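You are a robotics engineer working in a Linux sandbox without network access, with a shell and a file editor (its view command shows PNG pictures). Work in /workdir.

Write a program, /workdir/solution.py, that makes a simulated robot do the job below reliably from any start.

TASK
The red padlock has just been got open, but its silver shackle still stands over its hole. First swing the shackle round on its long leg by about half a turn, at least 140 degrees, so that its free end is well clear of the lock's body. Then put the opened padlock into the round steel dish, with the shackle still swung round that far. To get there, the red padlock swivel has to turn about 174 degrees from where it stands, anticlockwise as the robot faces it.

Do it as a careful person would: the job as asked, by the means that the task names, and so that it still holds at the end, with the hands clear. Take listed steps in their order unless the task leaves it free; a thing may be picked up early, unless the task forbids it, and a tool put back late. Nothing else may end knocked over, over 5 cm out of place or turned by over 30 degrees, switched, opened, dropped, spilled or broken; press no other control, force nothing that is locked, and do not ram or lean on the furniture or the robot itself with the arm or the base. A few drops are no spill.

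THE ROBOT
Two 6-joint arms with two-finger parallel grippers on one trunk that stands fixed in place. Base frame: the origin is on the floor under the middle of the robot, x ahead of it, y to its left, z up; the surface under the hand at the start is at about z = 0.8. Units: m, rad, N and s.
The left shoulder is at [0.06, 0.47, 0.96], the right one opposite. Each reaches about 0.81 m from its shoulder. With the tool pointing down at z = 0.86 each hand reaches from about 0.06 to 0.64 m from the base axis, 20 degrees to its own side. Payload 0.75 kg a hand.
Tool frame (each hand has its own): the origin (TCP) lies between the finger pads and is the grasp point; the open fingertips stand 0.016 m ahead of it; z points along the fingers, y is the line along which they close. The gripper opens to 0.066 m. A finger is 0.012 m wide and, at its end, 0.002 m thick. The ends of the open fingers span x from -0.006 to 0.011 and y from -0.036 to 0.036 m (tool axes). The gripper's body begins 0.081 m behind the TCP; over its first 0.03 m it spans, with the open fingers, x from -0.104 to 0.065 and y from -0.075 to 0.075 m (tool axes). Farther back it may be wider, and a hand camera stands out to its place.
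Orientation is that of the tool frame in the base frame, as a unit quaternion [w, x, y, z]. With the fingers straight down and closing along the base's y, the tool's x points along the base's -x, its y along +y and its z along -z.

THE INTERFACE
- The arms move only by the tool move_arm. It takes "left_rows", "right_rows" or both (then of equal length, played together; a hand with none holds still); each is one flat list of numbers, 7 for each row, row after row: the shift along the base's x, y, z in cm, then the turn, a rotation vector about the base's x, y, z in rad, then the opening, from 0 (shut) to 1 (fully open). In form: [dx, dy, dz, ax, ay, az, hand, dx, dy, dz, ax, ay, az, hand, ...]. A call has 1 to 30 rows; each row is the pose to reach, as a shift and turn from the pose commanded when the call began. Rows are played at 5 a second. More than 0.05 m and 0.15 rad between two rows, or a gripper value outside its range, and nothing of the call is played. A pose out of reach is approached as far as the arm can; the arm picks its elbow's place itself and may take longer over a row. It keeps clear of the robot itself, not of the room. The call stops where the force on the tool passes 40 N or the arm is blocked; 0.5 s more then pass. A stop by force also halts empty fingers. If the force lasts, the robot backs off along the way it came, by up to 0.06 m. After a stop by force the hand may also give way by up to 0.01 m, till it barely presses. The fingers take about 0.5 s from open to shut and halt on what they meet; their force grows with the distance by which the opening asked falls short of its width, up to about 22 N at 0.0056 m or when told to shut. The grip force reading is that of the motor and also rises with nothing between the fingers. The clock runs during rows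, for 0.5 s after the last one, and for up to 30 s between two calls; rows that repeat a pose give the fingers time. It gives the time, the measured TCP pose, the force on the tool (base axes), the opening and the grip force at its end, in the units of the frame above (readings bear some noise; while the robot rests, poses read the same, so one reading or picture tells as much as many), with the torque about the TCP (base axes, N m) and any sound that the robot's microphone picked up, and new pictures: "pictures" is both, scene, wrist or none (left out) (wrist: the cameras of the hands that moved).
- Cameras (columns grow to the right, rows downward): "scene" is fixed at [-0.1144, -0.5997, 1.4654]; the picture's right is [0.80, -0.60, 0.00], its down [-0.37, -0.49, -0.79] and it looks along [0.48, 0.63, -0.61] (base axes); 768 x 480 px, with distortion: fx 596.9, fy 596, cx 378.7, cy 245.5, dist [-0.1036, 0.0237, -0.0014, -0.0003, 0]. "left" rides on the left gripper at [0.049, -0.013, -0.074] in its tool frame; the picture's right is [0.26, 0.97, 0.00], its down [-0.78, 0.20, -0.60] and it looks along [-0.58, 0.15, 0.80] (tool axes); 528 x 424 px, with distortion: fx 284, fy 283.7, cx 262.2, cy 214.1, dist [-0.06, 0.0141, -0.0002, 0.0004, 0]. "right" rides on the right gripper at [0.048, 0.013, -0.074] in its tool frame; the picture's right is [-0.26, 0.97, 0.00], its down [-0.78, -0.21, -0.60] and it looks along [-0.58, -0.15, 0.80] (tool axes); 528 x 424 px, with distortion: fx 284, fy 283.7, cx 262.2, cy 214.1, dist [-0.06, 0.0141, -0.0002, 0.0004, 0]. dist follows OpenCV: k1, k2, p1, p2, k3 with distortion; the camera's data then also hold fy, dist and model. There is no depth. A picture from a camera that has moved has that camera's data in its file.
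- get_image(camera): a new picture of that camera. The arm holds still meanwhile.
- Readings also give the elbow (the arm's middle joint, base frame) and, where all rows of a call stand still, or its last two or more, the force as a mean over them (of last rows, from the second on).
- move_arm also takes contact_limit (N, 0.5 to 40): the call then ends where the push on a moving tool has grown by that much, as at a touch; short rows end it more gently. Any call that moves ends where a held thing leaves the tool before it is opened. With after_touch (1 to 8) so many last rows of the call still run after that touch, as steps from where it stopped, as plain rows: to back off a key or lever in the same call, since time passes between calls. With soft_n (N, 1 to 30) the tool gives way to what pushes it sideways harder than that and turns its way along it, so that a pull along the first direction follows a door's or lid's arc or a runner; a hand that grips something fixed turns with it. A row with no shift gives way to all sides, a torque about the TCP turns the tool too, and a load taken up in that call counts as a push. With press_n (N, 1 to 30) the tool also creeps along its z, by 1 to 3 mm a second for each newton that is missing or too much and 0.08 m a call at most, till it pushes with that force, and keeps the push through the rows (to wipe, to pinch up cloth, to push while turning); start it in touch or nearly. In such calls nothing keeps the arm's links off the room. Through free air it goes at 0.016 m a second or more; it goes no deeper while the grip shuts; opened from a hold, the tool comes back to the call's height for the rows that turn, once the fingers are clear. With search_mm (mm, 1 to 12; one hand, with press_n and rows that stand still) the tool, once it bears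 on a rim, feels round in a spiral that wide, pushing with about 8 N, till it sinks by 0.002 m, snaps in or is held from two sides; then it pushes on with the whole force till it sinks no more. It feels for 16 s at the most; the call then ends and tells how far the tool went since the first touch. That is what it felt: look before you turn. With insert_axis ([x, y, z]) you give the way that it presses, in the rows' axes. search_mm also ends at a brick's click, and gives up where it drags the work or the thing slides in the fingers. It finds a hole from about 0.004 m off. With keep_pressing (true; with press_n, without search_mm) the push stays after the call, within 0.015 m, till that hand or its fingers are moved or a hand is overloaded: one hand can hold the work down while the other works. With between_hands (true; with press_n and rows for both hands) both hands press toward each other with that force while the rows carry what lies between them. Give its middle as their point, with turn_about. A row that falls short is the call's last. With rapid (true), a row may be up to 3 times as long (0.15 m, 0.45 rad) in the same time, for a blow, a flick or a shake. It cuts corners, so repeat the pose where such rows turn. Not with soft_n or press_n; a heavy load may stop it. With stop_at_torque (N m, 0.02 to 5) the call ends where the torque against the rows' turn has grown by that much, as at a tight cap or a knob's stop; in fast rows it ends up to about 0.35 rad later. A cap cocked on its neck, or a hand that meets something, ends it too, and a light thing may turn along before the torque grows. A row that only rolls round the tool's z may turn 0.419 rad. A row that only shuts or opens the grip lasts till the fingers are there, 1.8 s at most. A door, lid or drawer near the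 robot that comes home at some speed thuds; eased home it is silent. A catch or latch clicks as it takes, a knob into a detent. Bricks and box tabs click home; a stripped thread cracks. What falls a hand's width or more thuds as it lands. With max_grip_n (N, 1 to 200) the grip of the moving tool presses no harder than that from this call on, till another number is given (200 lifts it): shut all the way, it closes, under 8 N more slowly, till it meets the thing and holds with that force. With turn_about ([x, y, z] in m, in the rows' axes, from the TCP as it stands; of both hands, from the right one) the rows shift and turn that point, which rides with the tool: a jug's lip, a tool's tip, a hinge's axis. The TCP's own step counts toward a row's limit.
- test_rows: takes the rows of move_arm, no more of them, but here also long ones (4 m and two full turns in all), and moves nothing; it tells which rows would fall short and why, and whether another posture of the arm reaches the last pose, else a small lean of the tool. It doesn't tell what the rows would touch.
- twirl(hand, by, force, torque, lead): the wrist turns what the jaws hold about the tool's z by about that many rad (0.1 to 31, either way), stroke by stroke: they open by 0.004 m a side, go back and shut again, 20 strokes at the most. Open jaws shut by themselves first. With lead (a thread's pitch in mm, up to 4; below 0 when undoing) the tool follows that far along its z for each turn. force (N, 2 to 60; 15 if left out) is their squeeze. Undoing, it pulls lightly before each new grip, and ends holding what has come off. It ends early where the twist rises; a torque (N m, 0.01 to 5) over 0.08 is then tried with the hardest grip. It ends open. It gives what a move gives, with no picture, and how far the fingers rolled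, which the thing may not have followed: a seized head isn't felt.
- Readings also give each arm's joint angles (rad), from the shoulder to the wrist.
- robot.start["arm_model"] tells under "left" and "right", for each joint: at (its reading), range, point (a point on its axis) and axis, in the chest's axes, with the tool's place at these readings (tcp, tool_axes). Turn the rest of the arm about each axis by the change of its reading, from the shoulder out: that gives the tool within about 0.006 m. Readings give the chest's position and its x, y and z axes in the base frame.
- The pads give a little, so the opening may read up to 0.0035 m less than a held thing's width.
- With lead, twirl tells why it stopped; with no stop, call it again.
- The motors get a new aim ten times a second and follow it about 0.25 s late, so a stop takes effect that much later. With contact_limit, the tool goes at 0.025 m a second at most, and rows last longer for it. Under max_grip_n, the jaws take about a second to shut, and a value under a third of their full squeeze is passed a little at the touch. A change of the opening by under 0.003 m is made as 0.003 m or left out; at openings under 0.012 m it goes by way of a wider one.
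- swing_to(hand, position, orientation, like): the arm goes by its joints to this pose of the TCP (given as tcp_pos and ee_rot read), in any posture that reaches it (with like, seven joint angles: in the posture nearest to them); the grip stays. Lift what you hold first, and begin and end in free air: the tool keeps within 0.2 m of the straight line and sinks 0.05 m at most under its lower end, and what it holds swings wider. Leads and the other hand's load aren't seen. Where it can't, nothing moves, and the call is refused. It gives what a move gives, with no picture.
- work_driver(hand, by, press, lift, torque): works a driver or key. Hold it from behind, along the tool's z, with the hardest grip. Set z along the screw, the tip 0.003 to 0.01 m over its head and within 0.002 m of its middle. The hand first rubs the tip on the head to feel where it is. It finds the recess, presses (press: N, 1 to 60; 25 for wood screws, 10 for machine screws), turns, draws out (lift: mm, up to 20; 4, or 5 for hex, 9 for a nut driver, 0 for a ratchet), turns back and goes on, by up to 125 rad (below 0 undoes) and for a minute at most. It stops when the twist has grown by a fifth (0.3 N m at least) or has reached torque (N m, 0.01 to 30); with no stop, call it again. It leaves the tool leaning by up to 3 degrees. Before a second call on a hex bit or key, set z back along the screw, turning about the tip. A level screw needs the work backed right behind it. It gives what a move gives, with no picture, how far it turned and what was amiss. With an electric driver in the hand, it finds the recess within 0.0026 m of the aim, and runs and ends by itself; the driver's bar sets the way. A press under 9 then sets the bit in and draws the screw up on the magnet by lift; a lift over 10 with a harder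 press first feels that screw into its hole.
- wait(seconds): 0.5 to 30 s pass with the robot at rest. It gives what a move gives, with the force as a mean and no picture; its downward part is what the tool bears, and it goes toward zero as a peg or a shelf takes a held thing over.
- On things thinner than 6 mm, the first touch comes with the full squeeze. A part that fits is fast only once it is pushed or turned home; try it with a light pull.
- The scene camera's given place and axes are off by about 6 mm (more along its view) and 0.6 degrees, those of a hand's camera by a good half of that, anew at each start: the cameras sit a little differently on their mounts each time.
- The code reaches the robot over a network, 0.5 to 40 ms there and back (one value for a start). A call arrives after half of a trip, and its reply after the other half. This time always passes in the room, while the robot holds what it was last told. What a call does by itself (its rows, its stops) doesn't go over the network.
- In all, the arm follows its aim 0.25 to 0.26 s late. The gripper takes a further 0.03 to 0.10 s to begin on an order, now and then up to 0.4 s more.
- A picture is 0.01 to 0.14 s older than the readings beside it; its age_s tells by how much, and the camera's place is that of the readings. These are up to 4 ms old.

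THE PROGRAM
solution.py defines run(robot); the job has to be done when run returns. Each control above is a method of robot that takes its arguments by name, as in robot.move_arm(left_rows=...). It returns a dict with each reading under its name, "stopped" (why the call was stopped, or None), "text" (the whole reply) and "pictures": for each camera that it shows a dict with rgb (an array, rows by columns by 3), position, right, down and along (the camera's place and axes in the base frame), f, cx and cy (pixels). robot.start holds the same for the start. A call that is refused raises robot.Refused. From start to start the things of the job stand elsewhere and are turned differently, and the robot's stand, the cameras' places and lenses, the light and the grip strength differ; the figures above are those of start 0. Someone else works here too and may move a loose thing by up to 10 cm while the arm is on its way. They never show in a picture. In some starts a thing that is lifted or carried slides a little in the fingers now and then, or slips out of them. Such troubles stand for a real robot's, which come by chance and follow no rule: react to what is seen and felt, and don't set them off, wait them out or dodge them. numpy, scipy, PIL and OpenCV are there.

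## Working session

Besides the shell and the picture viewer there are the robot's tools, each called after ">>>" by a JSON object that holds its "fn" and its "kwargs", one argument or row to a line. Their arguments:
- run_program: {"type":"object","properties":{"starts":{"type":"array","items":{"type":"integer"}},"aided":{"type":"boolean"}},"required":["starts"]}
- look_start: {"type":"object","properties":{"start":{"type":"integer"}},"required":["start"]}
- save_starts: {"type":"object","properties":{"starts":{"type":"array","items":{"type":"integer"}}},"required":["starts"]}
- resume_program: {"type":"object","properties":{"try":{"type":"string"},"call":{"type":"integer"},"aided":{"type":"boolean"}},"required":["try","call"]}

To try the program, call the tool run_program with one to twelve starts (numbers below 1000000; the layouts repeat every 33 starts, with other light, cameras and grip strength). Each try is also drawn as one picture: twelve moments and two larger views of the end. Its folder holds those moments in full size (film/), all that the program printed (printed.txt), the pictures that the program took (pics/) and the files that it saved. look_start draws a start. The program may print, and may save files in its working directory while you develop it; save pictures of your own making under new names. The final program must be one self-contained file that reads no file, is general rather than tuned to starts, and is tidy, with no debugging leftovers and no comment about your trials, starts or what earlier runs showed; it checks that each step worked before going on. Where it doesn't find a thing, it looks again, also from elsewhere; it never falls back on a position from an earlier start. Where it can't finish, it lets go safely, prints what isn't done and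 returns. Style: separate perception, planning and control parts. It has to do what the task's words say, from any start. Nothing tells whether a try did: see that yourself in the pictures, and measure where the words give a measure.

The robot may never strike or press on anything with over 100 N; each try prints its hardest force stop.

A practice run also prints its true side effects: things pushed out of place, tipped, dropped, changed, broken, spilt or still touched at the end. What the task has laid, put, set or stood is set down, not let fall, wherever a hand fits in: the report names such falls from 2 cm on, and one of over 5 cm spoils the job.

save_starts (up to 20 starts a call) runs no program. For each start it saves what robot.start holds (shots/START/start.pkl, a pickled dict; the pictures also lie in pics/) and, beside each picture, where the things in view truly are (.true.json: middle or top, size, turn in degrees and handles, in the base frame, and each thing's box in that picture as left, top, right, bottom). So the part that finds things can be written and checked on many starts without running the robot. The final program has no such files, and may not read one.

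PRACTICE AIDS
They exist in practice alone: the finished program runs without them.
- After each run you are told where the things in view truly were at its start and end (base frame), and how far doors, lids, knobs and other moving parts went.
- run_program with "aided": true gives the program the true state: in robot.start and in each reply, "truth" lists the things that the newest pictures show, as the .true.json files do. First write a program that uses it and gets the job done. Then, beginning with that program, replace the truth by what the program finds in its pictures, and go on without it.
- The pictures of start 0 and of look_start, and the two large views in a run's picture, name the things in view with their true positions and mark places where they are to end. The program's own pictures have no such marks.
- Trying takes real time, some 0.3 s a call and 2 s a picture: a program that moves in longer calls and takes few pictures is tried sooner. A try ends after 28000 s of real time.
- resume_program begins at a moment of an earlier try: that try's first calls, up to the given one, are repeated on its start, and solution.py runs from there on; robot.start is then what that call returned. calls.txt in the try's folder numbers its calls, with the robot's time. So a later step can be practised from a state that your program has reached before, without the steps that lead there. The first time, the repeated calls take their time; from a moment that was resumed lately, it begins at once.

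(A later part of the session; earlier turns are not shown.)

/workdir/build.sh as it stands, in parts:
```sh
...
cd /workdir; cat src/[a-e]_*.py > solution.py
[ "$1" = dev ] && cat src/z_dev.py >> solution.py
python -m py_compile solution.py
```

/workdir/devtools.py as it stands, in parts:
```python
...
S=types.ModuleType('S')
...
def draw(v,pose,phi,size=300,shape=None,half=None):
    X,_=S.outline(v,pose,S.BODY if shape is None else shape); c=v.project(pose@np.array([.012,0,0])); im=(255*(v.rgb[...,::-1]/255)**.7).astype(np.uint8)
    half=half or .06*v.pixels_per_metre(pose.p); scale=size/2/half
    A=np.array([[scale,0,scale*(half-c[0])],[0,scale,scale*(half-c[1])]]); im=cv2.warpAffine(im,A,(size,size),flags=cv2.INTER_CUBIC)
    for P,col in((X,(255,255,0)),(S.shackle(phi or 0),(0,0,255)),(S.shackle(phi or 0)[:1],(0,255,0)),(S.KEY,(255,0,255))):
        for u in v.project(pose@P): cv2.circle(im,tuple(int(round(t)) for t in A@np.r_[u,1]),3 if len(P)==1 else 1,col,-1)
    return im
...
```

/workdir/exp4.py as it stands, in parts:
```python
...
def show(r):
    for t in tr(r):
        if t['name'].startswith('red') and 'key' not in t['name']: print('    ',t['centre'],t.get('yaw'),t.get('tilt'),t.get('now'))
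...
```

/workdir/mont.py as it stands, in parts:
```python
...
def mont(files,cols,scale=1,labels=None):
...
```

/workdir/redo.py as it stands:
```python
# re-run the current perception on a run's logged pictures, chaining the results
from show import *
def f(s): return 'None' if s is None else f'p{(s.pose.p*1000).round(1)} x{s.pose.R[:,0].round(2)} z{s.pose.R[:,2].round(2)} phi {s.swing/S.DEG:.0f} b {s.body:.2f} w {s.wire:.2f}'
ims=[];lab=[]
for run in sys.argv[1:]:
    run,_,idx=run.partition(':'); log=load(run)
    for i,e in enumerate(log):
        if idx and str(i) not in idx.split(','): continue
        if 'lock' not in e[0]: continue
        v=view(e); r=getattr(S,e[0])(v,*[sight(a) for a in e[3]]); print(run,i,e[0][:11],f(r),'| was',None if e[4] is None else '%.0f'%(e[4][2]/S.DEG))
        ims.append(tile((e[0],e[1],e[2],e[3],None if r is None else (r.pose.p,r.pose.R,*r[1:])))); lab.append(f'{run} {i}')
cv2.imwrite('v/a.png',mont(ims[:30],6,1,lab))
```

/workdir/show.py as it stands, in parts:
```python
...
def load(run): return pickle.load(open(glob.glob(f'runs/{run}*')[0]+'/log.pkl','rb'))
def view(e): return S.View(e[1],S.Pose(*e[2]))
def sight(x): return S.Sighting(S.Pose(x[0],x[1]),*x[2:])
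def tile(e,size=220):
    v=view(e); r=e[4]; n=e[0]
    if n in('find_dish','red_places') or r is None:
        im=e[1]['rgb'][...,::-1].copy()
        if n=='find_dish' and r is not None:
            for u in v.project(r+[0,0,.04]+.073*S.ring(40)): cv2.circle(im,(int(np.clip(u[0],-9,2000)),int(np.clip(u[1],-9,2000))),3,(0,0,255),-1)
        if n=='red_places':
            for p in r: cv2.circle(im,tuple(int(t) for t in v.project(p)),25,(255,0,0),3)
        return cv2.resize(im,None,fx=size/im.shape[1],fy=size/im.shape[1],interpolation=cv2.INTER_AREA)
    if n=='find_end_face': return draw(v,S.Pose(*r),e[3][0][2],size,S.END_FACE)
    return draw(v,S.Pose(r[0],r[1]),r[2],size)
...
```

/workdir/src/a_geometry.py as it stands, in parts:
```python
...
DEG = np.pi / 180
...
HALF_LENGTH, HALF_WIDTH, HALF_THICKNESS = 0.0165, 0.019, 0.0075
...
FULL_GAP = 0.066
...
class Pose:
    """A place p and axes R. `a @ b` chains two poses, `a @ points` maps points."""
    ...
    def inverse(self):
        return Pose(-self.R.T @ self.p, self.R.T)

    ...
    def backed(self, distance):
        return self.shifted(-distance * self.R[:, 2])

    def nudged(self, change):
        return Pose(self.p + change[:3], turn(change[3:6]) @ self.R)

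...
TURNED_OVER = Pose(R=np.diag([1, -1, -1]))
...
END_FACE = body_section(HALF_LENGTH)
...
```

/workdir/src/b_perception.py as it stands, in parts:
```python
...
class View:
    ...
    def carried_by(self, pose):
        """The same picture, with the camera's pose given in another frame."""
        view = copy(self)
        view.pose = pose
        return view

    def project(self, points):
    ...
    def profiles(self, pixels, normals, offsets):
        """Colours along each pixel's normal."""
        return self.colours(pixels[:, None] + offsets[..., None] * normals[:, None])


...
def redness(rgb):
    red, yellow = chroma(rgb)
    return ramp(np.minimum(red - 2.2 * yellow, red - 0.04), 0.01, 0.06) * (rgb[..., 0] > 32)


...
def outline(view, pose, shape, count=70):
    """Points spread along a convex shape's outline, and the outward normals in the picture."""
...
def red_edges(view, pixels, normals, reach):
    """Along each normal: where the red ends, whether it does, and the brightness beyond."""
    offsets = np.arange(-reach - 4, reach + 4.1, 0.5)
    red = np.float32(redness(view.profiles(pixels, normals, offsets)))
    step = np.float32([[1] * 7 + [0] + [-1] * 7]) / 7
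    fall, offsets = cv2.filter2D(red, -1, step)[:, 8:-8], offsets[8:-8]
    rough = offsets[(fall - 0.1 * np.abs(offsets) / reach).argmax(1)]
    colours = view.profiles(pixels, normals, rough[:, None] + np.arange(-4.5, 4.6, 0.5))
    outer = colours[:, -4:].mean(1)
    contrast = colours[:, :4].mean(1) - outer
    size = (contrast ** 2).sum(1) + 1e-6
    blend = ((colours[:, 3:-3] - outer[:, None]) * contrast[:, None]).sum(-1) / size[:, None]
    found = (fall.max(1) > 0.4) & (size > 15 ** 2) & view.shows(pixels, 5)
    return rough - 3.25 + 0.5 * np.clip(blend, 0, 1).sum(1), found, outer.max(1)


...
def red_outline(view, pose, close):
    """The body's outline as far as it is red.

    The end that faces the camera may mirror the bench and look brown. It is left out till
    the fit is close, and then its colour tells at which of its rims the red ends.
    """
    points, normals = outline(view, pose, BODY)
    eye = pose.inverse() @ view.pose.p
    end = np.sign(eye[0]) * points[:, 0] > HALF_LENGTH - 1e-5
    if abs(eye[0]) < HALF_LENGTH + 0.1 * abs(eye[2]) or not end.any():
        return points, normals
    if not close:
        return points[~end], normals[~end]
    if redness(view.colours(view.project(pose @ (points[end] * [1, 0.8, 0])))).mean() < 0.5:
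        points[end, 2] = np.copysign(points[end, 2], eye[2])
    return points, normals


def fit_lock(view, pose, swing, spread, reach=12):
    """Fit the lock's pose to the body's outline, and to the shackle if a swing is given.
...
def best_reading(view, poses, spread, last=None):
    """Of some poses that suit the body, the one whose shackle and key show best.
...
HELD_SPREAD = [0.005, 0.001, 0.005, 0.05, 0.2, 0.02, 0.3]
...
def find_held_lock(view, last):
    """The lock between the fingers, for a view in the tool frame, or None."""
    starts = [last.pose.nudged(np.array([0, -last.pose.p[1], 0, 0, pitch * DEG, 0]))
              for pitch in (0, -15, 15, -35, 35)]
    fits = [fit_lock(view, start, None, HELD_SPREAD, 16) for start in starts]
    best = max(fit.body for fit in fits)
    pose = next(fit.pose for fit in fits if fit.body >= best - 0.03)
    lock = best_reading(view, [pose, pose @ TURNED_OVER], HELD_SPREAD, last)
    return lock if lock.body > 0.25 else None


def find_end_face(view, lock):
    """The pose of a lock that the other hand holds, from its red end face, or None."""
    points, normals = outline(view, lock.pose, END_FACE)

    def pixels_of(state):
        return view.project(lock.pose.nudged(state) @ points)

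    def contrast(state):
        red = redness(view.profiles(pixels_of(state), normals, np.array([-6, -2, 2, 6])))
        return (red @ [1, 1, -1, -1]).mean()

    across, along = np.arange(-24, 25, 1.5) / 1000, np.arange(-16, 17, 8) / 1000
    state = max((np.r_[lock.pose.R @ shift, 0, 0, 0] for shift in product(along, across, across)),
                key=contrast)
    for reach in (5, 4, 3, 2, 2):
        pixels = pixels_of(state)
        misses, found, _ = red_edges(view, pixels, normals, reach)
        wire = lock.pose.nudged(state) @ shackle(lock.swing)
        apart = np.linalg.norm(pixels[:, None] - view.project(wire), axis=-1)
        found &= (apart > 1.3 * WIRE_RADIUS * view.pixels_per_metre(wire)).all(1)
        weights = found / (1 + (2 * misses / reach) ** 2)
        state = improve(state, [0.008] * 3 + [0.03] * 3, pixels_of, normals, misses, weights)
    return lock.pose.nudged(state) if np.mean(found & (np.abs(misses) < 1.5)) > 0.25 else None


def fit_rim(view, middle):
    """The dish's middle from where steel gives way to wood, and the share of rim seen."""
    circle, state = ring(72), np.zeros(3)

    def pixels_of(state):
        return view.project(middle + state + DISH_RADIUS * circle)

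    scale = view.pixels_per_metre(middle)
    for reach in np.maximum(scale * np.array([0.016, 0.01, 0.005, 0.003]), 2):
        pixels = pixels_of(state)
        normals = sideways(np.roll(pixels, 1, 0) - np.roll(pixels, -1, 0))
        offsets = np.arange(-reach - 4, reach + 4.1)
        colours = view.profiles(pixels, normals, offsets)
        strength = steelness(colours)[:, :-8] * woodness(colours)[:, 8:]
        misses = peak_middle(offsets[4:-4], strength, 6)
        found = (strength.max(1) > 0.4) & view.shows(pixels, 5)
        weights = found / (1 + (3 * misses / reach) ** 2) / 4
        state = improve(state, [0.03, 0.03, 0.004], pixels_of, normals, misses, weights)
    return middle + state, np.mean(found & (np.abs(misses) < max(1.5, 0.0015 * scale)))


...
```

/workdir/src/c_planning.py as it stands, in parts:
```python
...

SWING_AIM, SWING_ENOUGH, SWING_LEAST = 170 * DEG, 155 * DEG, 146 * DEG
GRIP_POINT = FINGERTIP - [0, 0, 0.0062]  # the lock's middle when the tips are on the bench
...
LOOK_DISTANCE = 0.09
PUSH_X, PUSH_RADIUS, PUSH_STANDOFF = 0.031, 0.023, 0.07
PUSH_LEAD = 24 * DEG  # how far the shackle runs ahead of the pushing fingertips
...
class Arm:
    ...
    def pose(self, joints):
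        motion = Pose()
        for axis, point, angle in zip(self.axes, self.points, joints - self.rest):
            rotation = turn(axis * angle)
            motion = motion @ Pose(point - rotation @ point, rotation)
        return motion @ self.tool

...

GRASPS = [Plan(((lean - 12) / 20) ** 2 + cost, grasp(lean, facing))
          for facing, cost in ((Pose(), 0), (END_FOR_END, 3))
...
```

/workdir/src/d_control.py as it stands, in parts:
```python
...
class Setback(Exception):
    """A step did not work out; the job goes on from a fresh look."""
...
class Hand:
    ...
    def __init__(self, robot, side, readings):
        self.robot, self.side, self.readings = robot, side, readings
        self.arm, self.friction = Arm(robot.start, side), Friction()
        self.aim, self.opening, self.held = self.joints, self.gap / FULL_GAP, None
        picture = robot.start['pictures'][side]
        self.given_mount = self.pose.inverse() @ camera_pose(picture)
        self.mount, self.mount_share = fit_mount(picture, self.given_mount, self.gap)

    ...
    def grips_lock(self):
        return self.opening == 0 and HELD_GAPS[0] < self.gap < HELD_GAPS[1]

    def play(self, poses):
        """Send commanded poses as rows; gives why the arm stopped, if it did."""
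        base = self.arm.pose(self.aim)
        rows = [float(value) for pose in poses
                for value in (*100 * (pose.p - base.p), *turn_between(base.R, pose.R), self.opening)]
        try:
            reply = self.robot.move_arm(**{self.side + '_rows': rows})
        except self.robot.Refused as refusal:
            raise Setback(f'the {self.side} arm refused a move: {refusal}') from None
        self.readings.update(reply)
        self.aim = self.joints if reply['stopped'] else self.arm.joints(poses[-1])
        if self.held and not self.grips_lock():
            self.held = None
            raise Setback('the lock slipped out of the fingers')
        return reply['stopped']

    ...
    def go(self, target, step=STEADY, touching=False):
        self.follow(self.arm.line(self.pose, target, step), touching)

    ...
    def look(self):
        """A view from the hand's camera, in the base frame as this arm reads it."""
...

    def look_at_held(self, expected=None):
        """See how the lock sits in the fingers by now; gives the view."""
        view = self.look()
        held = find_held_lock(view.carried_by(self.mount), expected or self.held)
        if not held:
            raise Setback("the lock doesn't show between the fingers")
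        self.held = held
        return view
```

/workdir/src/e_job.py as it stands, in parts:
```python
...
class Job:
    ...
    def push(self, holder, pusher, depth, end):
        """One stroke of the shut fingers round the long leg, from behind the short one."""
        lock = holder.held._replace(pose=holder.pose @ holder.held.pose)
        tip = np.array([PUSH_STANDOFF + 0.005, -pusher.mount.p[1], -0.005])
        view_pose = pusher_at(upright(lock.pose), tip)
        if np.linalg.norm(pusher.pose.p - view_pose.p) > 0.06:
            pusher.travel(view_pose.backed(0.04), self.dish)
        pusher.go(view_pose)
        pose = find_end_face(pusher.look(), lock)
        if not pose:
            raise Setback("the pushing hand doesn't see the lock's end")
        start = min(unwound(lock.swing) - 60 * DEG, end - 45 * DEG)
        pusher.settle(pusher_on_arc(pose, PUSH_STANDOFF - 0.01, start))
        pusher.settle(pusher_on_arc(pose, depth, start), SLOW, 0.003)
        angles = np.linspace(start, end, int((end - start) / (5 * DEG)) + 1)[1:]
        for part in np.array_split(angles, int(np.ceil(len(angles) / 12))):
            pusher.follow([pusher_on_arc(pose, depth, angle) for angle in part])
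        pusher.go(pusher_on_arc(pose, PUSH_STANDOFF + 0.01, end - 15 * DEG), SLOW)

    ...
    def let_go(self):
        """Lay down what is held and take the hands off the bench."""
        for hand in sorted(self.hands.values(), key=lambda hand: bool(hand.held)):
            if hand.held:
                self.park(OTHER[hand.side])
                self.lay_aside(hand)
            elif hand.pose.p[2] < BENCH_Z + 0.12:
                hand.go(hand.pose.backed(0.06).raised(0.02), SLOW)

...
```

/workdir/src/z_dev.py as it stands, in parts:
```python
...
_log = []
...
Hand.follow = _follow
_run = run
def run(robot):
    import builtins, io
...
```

View /workdir/v/a.png

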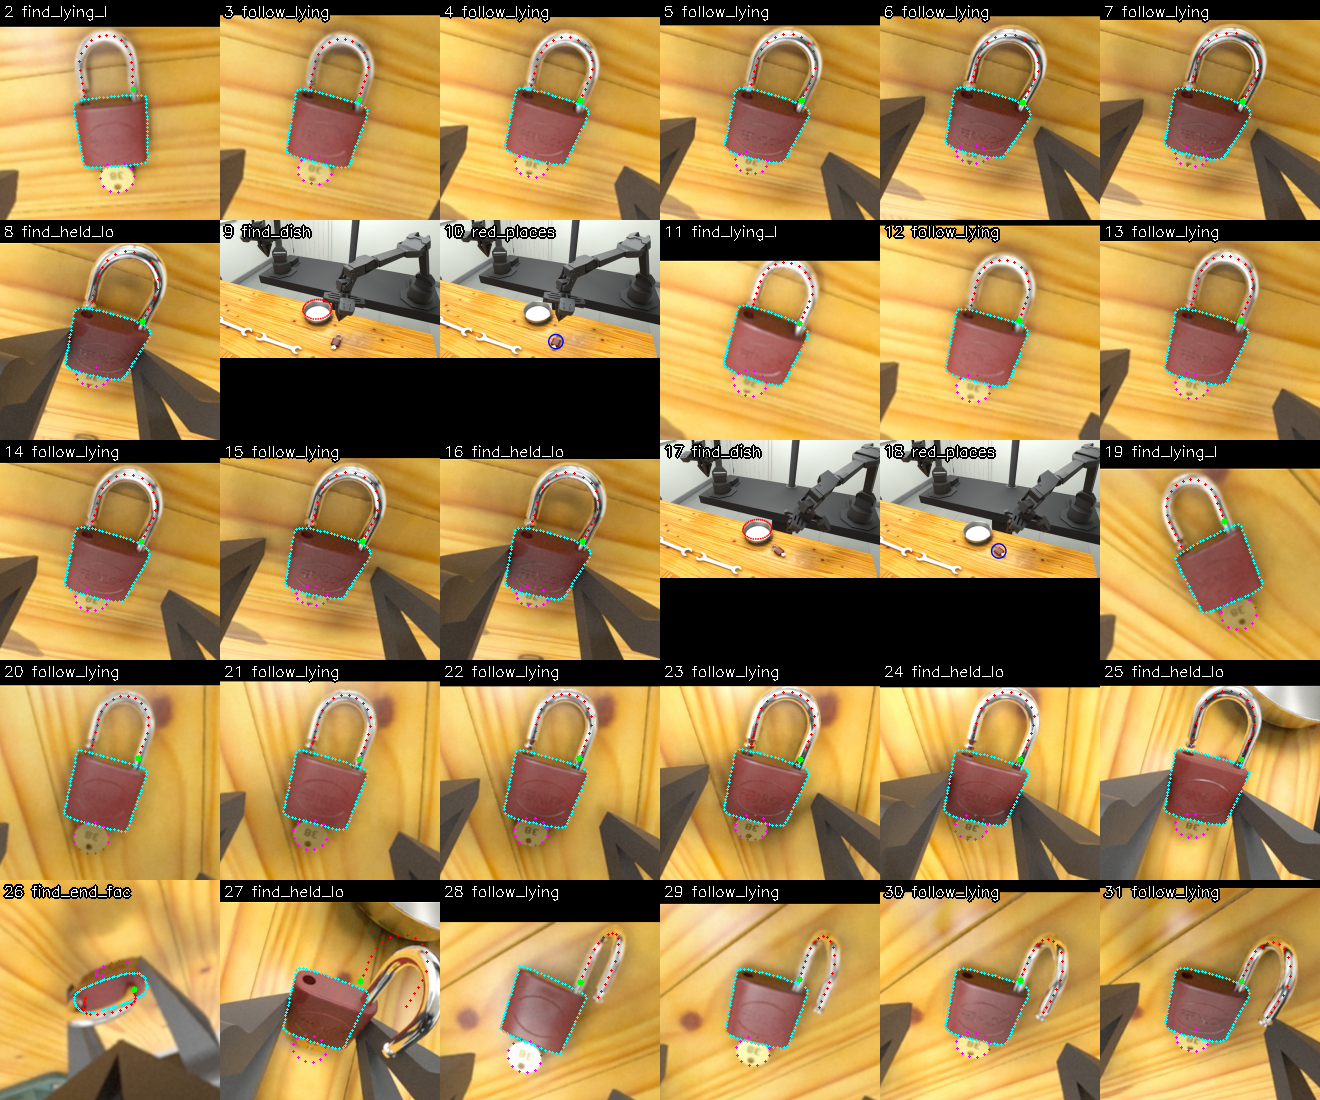

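```bash
cd /workdir; python show.py 011_start12 26 27 35 36 37 39 40 43; cut -c1-200 runs/011_start14/trace.txt | grep -v "settle\|advance/pick"; cut -c1-200 runs/011_start3/trace.txt
```

```text
   [0] find_dish: [ 0.3763 -0.1636  0.814 ] (0.0s)
   [1] red_places: [array([0.4311, 0.0318, 0.8075])] (0.0s)
   [2] plan_look: cost 0.7 left None p[373.8  31.8 912.7] x[-0.87  0.   -0.5 ] z[ 0.5  -0.   -0.87] (0.0s)
2 park/travel right n8 p[ 299. -361. 1072.] err[-0.8 -1.4  2.5][ 0.1 -0.2 -0. ] F[11.  6.  4.] gap 0.0659 
6 find_lock/travel left n8 p[371.  34. 906.] err[-2.8  2.6 -7.1][ 0.6  0.2 -0.2] F[-8. 16.  1.] gap 0.0659 
   [2] find_lying_lock: p[436.2  42.4 803.7] x[-1.   -0.03  0.03] z[0.02 0.07 1.  ] phi -7 b 0.87 w 0.91 (0.2s)
   grasp cost 4.2 left 0.064 p[-0.4  0.  10.2] x[ 0.97  0.   -0.26] z[-0.26  0.   -0.97]
8 pick/travel left n5 p[417.  48. 901.] err[ 1.3 -0.2 -0.4][-0.8 -0.2 -0.1] F[-14.  18.  -3.] gap 0.0659 
   [3] follow_lying_lock: p[438.7  42.6 807. ] x[-1.   -0.05 -0.03] z[-0.04  0.06  1.  ] phi 3 b 0.83 w 1.04 (0.1s)
   [4] follow_lying_lock: p[438.8  44.8 806.3] x[-1.   -0.04  0.01] z[0.01 0.05 1.  ] phi -5 b 0.77 w 1.00 (0.1s)
   [5] follow_lying_lock: p[438.1  45.3 806.5] x[-1.   -0.04 -0.06] z[-0.06  0.05  1.  ] phi -1 b 0.67 w 0.92 (0.1s)
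   [6] follow_lying_lock: p[438.4  46.  806.9] x[-1.   -0.04  0.02] z[0.02 0.05 1.  ] phi -7 b 0.79 w 0.92 (0.1s)
18 pick/lift left n3 p[438.  46. 833.] err[-1.2  0.6 -5.5][0.4 0.5 0.2] F[ -2.   3. -10.] gap 0.0372 
   [7] find_held_lock: p[ 3.5  0.4 11.1] x[ 0.94 -0.   -0.33] z[-0.33 -0.01 -0.94] phi -4 b 0.60 w 0.88 (0.1s)
   [8] plan_station: cost 0.9 None None p[370.3   7.2 859.1] x[ 0.   -0.93  0.36] z[ 0.01 -0.36 -0.93] (0.1s)
24 swing/travel left n18 p[370.   6. 861.] err[-0.4 -1.1  1.5][1.4 0.  0.3] F[ 15. -19.  -5.] gap 0.0372 
   [8] find_held_lock: p[ 3.6  0.3 10.6] x[ 0.94 -0.   -0.34] z[-0.34 -0.01 -0.94] phi -1 b 0.77 w 0.86 (0.1s)
29 push/travel right n18 p[ 357. -104.  930.] err[-2.6 -0.2 -3.1][-0.3  1.7  0.7] F[-8. -8.  3.] gap 0.0 
30 swing/push right n2 p[361. -72. 909.] err[2.2 0.7 0.5][ 0.2 -0.4  0.1] F[-8. -9.  2.] gap 0.0 
   [9] find_end_face: p[376.8  13.8 853.2] x[ 0.03 -0.77  0.64] z[0.05 0.64 0.76] (0.4s)
39 swing/push right n11 p[390. -22. 884.] err[ 1.6 -0.5  0.8][ 0.1 -0.1 -0.3] F[-11. -12.   2.] gap 0.0 
42 swing/push right n10 p[388. -12. 895.] err[ 4.6 -1.8 -2.9][-0.4 -0.  -0.4] F[ 0. -7. -7.] gap 0.0 
45 swing/push right n10 p[368.  -7. 902.] err[ 3.1 -1.2 -1.5][-0.1 -0.3 -0.6] F[18.  9. -6.] gap 0.0 
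48 swing/push right n10 p[349. -10. 903.] err[1.7 1.7 5.2][ 0.7 -0.1 -0.8] F[17. 11. -4.] gap 0.0 
50 swing/push right n6 p[350. -46. 931.] err[-3.1  1.  -1.1][-0.   0.2  0.6] F[11. 11. -5.] gap 0.0 
   [10] find_held_lock: p[ 4.   0.3 10.3] x[ 0.94  0.01 -0.34] z[-0.34 -0.03 -0.94] phi 153 b 0.77 w 0.99 (0.1s)
51 swing/push right n3 p[354. -72. 914.] err[-2.1 -0.2  0.4][-0.   0.2  0.3] F[12.  9. -5.] gap 0.0 
   [11] find_end_face: p[374.6  -4.4 863.8] x[ 0.   -0.76  0.65] z[0.06 0.65 0.76] (0.5s)
57 swing/push right n7 p[350. -26. 909.] err[ 0.6 -0.4 -2.1][-0.4  0.2 -0. ] F[13. 11. -4.] gap 0.0 
59 swing/push right n6 p[341. -32. 906.] err[-0.6 -0.4  1.6][-0.3  0.2 -0. ] F[13. 10. -4.] gap 0.0 
61 swing/push right n7 p[344. -67. 939.] err[-0.9 -1.3 -0.4][-0.1 -0.1  0.1] F[ 8. 10. -5.] gap 0.0 
   [12] find_held_lock: p[ 3.9  0.3 10.5] x[ 0.94  0.01 -0.33] z[-0.33 -0.03 -0.94] phi 175 b 0.77 w 0.99 (0.1s)
66 park/travel right n17 p[ 302. -358. 1080.] err[2.1 1.9 9.5][ 0.8 -2.6 -0.5] F[ 1. -1. -8.] gap 0.0 
   [13] find_dish: [ 0.3755 -0.1644  0.814 ] (0.0s)
   [14] plan_placing: cost inf None None None (0.0s)
   [14] plan_relay: cost 0.4 None None p[325.2   0.1 818.7] x[-0.94 -0.02 -0.33] z[ 0.33 -0.03 -0.94] (0.2s)
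71 lay_aside/travel left n15 p[322.   2. 841.] err[-2.7  1.5 -2.6][-0.3  0.4 -1. ] F[ 1. -2.  4.] gap 0.0372 
73 lay_aside/lay_down left n2 p[327.  -4. 830.] err[ 1.4 -4.6 -0.4][-1.  -0.4 -0.6] F[-0.  1.  4.] gap 0.0372 
74 lay_aside/lay_down left n3 p[326.  -1. 818.] err[ 0.4 -1.3  4.5][-0.3 -0.5 -0.3] F[ 1. -2.  8.] gap 0.0372 
78 lay_aside/lay_down left n8 p[302.  -2. 882.] err[-2.6 -3.8  7.2][-1.1  0.7 -0. ] F[ 0.  2. -9.] gap 0.0502 
   [14] follow_lying_lock: p[324.6  -3.8 806.2] x[-1.    0.03  0.02] z[0.02 0.08 1.  ] phi 169 b 0.83 w 1.02 (0.1s)
   grasp cost 0.1 right 0.064 p[-0.4  0.  10.2] x[ 0.97  0.   -0.26] z[-0.26  0.   -0.97]
81 park/travel left n14 p[ 300.  359. 1082.] err[ 0.2 -0.7 12.2][-1.5 -1.3  0.1] F[ 0. -2. -8.] gap 0.0502 
86 pick/travel right n14 p[301.   1. 896.] err[-2.2 -3.6 -7.5][-0.9 -0.   0.6] F[ -7. -21.  -2.] gap 0.0645 
   [15] follow_lying_lock: p[323.6   3.2 808.2] x[-0.99  0.11  0.07] z[ 0.07 -0.02  1.  ] phi 173 b 0.90 w 0.81 (0.1s)
   [16] follow_lying_lock: p[326.    2.3 808.6] x[-0.99  0.11  0.06] z[ 0.06 -0.03  1.  ] phi 171 b 0.79 w 0.86 (0.1s)
   [17] follow_lying_lock: p[327.4   1.5 808.1] x[-0.99  0.11  0.05] z[ 0.04 -0.03  1.  ] phi 164 b 0.77 w 0.58 (0.1s)
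   [18] follow_lying_lock: p[328.5   1.3 809. ] x[-0.99  0.11  0.07] z[ 0.07 -0.03  1.  ] phi 165 b 0.67 w 0.57 (0.1s)
96 pick/lift right n3 p[328.  -1. 832.] err[-0.7 -2.2 -7.8][-0.9  0.5 -0.3] F[ 2.  5. -8.] gap 0.0374 
   [19] find_held_lock: p[ 2.6 -0.3 11.3] x[ 0.96  0.   -0.29] z[-0.29  0.05 -0.96] phi 166 b 0.59 w 0.59 (0.1s)
   [20] find_dish: [ 0.3756 -0.1644  0.814 ] (0.0s)
   [21] plan_placing: cost 0.0 None None p[ 371.3 -153.1  833.1] x[ 0.96 -0.01 -0.29] z[-0.29 -0.05 -0.96] (0.0s)
108 lay_in_dish/travel right n51 p[ 373. -151.  882.] err[1.3 2.  4.8][-0.3  2.1  0.7] F[1. 2. 4.] gap 0.0374 
   [21] find_held_lock: p[ 3.2 -0.  12. ] x[ 0.97  0.01 -0.24] z[-0.24  0.1  -0.96] phi 165 b 0.63 w 0.45 (0.1s)
   [22] find_dish: [ 0.3793 -0.1457  0.814 ] (0.0s)
113 lay_in_dish/lay_down right n5 p[ 374. -134.  846.] err[-0.1 -0.6 -0.3][-0.2  0.1  0.1] F[3. 2. 4.] gap 0.0374 
114 lay_in_dish/lay_down right n3 p[ 373. -134.  837.] err[-0.8 -1.   7.8][ 0.3 -0.4  0.1] F[ 6.  4. 18.] gap 0.0372 
118 lay_in_dish/lay_down right n8 p[ 388. -127.  891.] err[-0.9  0.6 -0.7][ 0.3 -0.1 -0.4] F[-15. -13.  -2.] gap 0.0502 
   [23] follow_lying_lock: p[ 366.  -130.8  812.8] x[ 1.    0.   -0.05] z[0.05 0.01 1.  ] phi 176 b 0.71 w 0.34 (0.1s)
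121 let_go right n10 p[ 404. -120.  970.] err[1.9 0.8 0.5][-0.2  0.1  0. ] F[-19. -17.  -7.] gap 0.0502 
130 park/travel right n22 p[ 297. -362. 1077.] err[-2.6 -1.7  6.6][ 1.8 -3.4  0.2] F[10.  5.  4.] gap 0.0502 
Done: the opened padlock lies in the dish.
   [0] find_dish: [ 0.379  -0.1823  0.814 ] (0.0s)
   [1] red_places: [array([0.4843, 0.0161, 0.8075])] (0.0s)
   [2] plan_look: cost 0.7 left None p[427.   16.1 912.7] x[-0.87  0.   -0.5 ] z[ 0.5  -0.   -0.87] (0.0s)
2 park/travel right n8 p[ 298. -360. 1074.] err[-2.3 -0.2  3.8][ 0.3 -0.2 -0.1] F[11.  7.  6.] gap 0.0659 
6 find_lock/travel left n7 p[421.  20. 907.] err[-6.1  3.9 -6.1][ 0.8  0.3 -0.6] F[ 2. -4.  7.] gap 0.0659 
   [2] find_lying_lock: p[491.2   2.3 802.8] x[-1.   -0.04  0.02] z[0.02 0.04 1.  ] phi -3 b 0.86 w 0.89 (0.2s)
   grasp cost 16.4 right 0.064 p[4.8 0.  9.1] x[ 0.71  0.   -0.71] z[-0.71  0.   -0.71]
9 park/travel left n14 p[ 305.  356. 1091.] err[ 5.3 -3.7 21.4][-1.8 -1.7  0.2] F[11. -7.  4.] gap 0.0659 
14 pick/travel right n15 p[419.  -3. 864.] err[ -5.6  -6.1 -13.2][-1.   0.3  0.9] F[2. 4. 5.] gap 0.0659 
   [3] follow_lying_lock: p[491.6 -14.8 797.6] x[-0.99  0.09  0.05] z[ 0.05 -0.07  1.  ] phi 0 b 0.81 w 0.69 (0.3s)
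16 advance/pick right n3 p[458. -16. 837.] err[ 0.3 -1.7 -3.8][-0.8  0.   0.2] F[-10. -17.   4.] gap 0.0659 
   [4] follow_lying_lock: p[493.8 -13.2 801. ] x[-0.99  0.09  0.06] z[ 0.06 -0.07  1.  ] phi -2 b 0.80 w 0.67 (0.1s)
17 advance/pick right n2 p[474. -15. 826.] err[-0.9 -1.6 -1. ][-0.1 -0.1 -0.2] F[-13. -18.   4.] gap 0.0659 
   [5] follow_lying_lock: p[494.  -12.5 802.2] x[-0.99  0.09  0.06] z[ 0.05 -0.07  1.  ] phi -4 b 0.67 w 0.66 (0.1s)
18 pick/settle right n1 p[476. -12. 824.] err[-0.6  0.5 -2. ][0.1 0.2 0. ] F[-12. -19.   3.] gap 0.0659 
19 pick/settle right n1 p[478. -12. 827.] err[1.3 0.7 0.5][ 0.1 -0.4  0. ] F[ -4. -10.  -4.] gap 0.0659 
21 advance/pick right n3 p[489. -11. 814.] err[-1.1  1.5  4.2][0.4 0.1 0.3] F[-13. -17.   7.] gap 0.0659 
   [6] follow_lying_lock: p[494.2 -11.8 802.9] x[-0.99  0.08  0.06] z[ 0.05 -0.07  1.  ] phi -1 b 0.66 w 0.62 (0.1s)
22 advance/pick right n1 p[489. -10. 814.] err[-0.9  1.6  5.4][ 0.4 -0.3  0.1] F[-8. -7.  9.] gap 0.0659 
   [7] follow_lying_lock: p[494.3 -11.5 802.8] x[-0.99  0.08  0.06] z[ 0.06 -0.06  1.  ] phi -2 b 0.49 w 0.62 (0.1s)
24 pick/lift right n3 p[490. -13. 823.] err[ -0.9  -1.4 -10.1][-0.5  0.7  0.1] F[  5.   9. -10.] gap 0.0367 
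```

View /workdir/v/a.png

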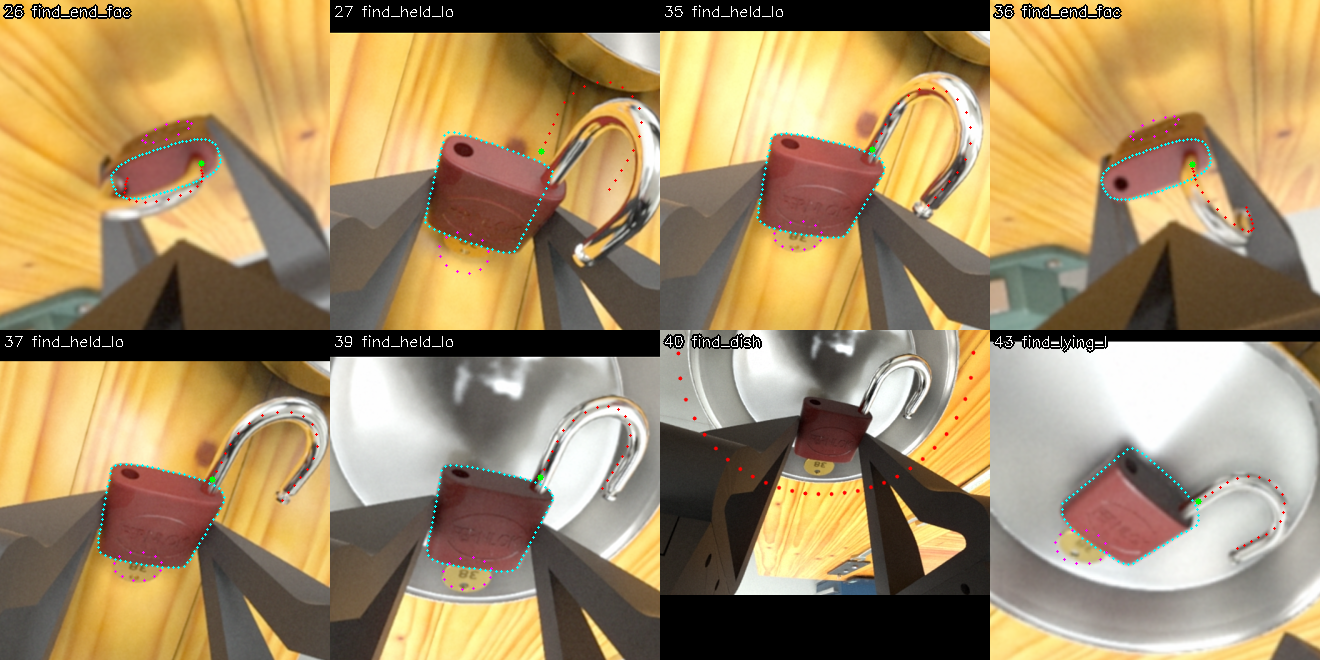

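```bash
cd /workdir; sed -i 's/r+\[0,0,.04\]/r+[0,0,.028]/' show.py; cat > t8.py <<'E'
from show import *
e=load('011_start12')[27]; v=view(e); last=sight(e[3][0]); ims=[];lab=[]
for pitch in (0,-15,15,-35,35,-50):
    st=last.pose.nudged(np.array([0,-last.pose.p[1],0,0,pitch*S.DEG,0])); f=S.fit_lock(v,st,None,S.HELD_SPREAD,16)
    print(pitch,(f.pose.p*1000).round(1),f.pose.R[:,0].round(2),f.pose.R[:,2].round(2),f.body)
    ims.append(draw(v,f.pose,2,330)); lab.append(pitch)
ims.append(cv2.resize(np.uint8(S.redness(v.rgb)*255)[0:200,180:380,None].repeat(3,2),(330,330))); lab.append('')
ims.append(tile(load('011_start14')[23],330)); lab.append('14:23')
cv2.imwrite('v/a.png',mont(ims,4,1,lab))
E
python t8.py
```

```text
0 [10.5  0.5  4. ] [ 0.99  0.02 -0.12] [-0.11 -0.1  -0.99] 0.42857142857142855
-15 [ 1.6 -0.3 18.1] [1.   0.03 0.01] [ 0.02 -0.12 -0.99] 0.5571428571428572
15 [4.4 0.4 8.4] [ 0.91  0.01 -0.42] [-0.41 -0.1  -0.91] 0.5428571428571428
-35 [ 3.3 -0.3 10.5] [0.84 0.06 0.54] [ 0.55 -0.05 -0.84] 0.2857142857142857
35 [3.2 0.2 6.2] [ 0.81 -0.03 -0.58] [-0.58 -0.09 -0.81] 0.3142857142857143
-50 [ 3.5 -0.3  8.3] [0.73 0.04 0.68] [ 0.68 -0.04 -0.73] 0.12857142857142856
```

View /workdir/v/a.png

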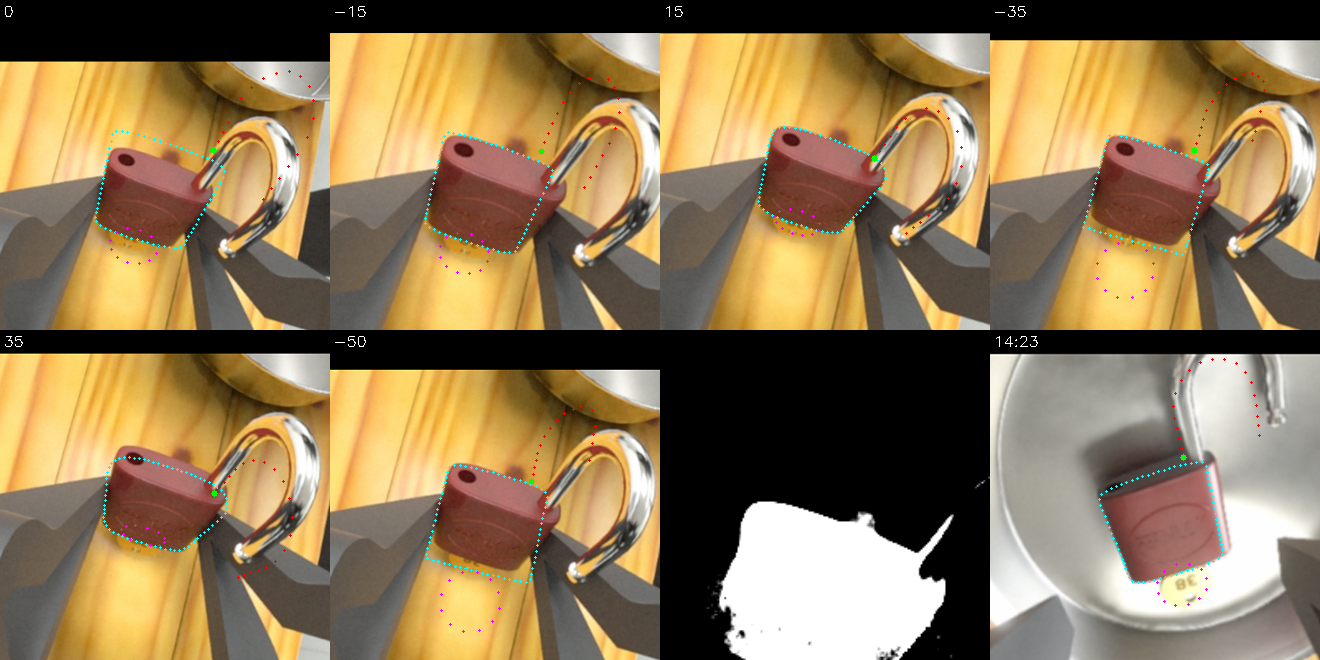

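```bash
cd /workdir; python - <<'E'
def sub(p,pairs):
    p='/workdir/src/'+p; s=open(p).read()
    for a,b in pairs:
        if isinstance(a,tuple): i=s.index(a[0]); j=s.index(a[1],i); s=s[:i]+b+s[j:]
        else:
            assert a in s,a
            s=s.replace(a,b)
    open(p,'w').write(s)
import inspect; open('/workdir/ed.py','w').write('''def sub(p,pairs):
    p='/workdir/src/'+p; s=open(p).read()
    for a,b in pairs:
        if isinstance(a,tuple): i=s.index(a[0]); j=s.index(a[1],i) if a[1] else len(s); s=s[:i]+b+s[j:]
        else:
            assert a in s,a
            s=s.replace(a,b)
    open(p,'w').write(s)
''')
sub('b_perception.py',[
("    step = np.float32([[1] * 7","    red = cv2.morphologyEx(red, cv2.MORPH_CLOSE, np.ones((1, 9)))  # fills in highlights\n    step = np.float32([[1] * 7"),
("    if abs(eye[0]) < HALF_LENGTH + 0.1 * abs(eye[2]) or not end.any():","    if abs(eye[0]) < HALF_LENGTH + 0.1 * abs(eye[2]) or not 0 < end.mean() < 0.6:"),
(("    fits = [fit_lock(view, start, None, HELD_SPREAD, 16)","    return lock if lock.body > 0.25"),
'''    poses = [fit_lock(view, start, None, HELD_SPREAD, 16).pose for start in starts]
    lock = best_reading(view, poses + [pose @ TURNED_OVER for pose in poses], HELD_SPREAD, last)
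'''),
(("def find_end_face","def fit_rim"),'''def find_end_face(view, pose):
    """A lock's pose, shifted within the plane of its red end face to where that shows, or None."""
    points, normals = outline(view, pose, END_FACE)

    def contrast(shift):
        pixels = view.project(pose @ (points + shift))
        return (redness(view.profiles(pixels, normals, np.array([-5, -2, 2, 5]))) @ [1, 1, -1, -1]).mean()

    across = np.arange(-24, 25) / 1000
    shift = max(product([0], across, across), key=contrast)
    return pose @ Pose(shift) if contrast(shift) > 0.4 else None


''')])
sub('c_planning.py',[("((lean - 12) / 20) ** 2","((lean - 12) / 15) ** 2"),("155 * DEG, 146","159 * DEG, 148"),("= 0.031, 0.023, 0.07","= 0.034, 0.023, 0.07")])
sub('d_control.py',[("self.joints, self.gap / FULL_GAP, None","self.joints, min(self.gap / FULL_GAP, 1), None"),
('''        if self.held and not self.grips_lock():
            self.held = None
            raise Setback('the lock slipped out of the fingers')
        return''','''        self.check_hold()
        return'''),
('''    def play(self''','''    def check_hold(self):
        if self.held and not self.grips_lock():
            self.held = None
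            raise Setback('the lock slipped out of the fingers')

    def play(self'''),
(("    def look_at_held","        if not held:"),'''    def look_at_held(self):
        """See how the lock sits in the fingers by now; gives the view."""
        self.check_hold()
        view = self.look()
        held = find_held_lock(view.carried_by(self.mount), self.held)
''')])
sub('e_job.py',[("find_end_face(pusher.look(), lock)","find_end_face(pusher.look(), lock.pose)"),
("            if hand.held:\n                self.park","            if hand.held and hand.grips_lock():\n                self.park"),
("                hand.go(hand.pose.backed(0.06)","                hand.held = None\n                hand.go(hand.pose.backed(0.06)"),
("        angles = np.linspace(start","        dev_tip(holder, pusher, pose)\n        angles = np.linspace(start"),
])
sub('z_dev.py',[("_run = run\n",'''def dev_tip(holder, pusher, pose):
    v = holder.look(); rel = holder.held.pose @ pose.inverse() @ pusher.pose
    _log.append(('tip', v.picture, (holder.mount.p, holder.mount.R), [(holder.held.pose.p, holder.held.pose.R, *holder.held[1:])], (rel.p, rel.R)))
    print('   lateral', ((holder.pose @ holder.held.pose).inverse() @ pose.p * 1000).round(1))
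_run = run
''')])
s=open('/workdir/show.py').read()
s=s.replace("return draw(v,S.Pose(*r),e[3][0][2],size,S.END_FACE)","""return draw(v,S.Pose(*r),0,size,S.END_FACE)
    if n=='tip':
        L=sight(e[3][0]); T=S.Pose(*r); im=e[1]['rgb'][...,::-1].copy(); im=cv2.resize(im,None,fx=3,fy=3,interpolation=cv2.INTER_CUBIC)
        for k in(-10,-5,0,5,10): cv2.circle(im,tuple(int(t) for t in 3*v.project(T@(S.FINGERTIP+[0,0,k/1000]))+1),4,(0,0,255) if k else (0,255,0),-1)
        c=int(3*v.project(L.pose.p)[0]); return cv2.resize(im[:600,max(c-300,0):max(c-300,0)+600],(size,size),interpolation=cv2.INTER_AREA)""")
open('/workdir/show.py','w').write(s)
E
python redo.py 011_start12:27,39,43 011_start14:21,23 011_start3:3,5,7 011_start1:8,9,10,11,12,13,14; ./build.sh dev
```

```text
011_start12 27 find_held_l p[4.5 0.2 8.4] x[ 0.91  0.03 -0.42] z[-0.41 -0.1  -0.91] phi 144 b 0.60 w 0.92 | was 144
011_start12 39 find_held_l p[ 0.7  0.5 19.3] x[ 0.98 -0.   -0.18] z[-0.17  0.13 -0.98] phi 173 b 0.73 w 0.72 | was -174
011_start12 43 find_lying_ p[366.6 -48.6 821.3] x[ 0.13  0.99 -0.06] z[0.09 0.05 0.99] phi 165 b 0.67 w 0.36 | was 165
011_start14 21 find_held_l p[ 3.2 -0.  12. ] x[ 0.97  0.01 -0.24] z[-0.24  0.1  -0.96] phi 166 b 0.63 w 0.45 | was 165
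011_start14 23 follow_lyin p[ 366.1 -130.8  812.9] x[ 1.    0.   -0.04] z[0.04 0.01 1.  ] phi 176 b 0.71 w 0.35 | was 176
011_start3 3 follow_lyin p[491.5 -14.7 797.7] x[-0.99  0.09  0.06] z[ 0.05 -0.06  1.  ] phi 0 b 0.83 w 0.69 | was 0
011_start3 5 follow_lyin p[494.1 -12.5 802.2] x[-0.99  0.09  0.05] z[ 0.05 -0.07  1.  ] phi -4 b 0.69 w 0.66 | was -4
011_start3 7 follow_lyin p[494.3 -11.6 802.7] x[-0.99  0.08  0.06] z[ 0.06 -0.05  1.  ] phi -2 b 0.50 w 0.62 | was -2
011_start1 8 find_held_l p[ 3.5  0.2 10.4] x[ 0.95 -0.01 -0.32] z[-0.32 -0.01 -0.95] phi -10 b 0.71 w 0.96 | was -10
011_start1 10 find_held_l p[ 3.6  0.3 10.3] x[ 0.95 -0.01 -0.32] z[-0.32 -0.01 -0.95] phi 159 b 0.76 w 0.98 | was 159
011_start1 12 find_held_l p[ 3.8  0.  11.3] x[ 0.96  0.01 -0.28] z[-0.28  0.05 -0.96] phi 169 b 0.57 w 0.72 | was 169
011_start1 14 follow_lyin p[ 274.1 -106.3  825.4] x[-0.35  0.93 -0.09] z[-0.    0.09  1.  ] phi 153 b 0.69 w 0.52 | was 153
```

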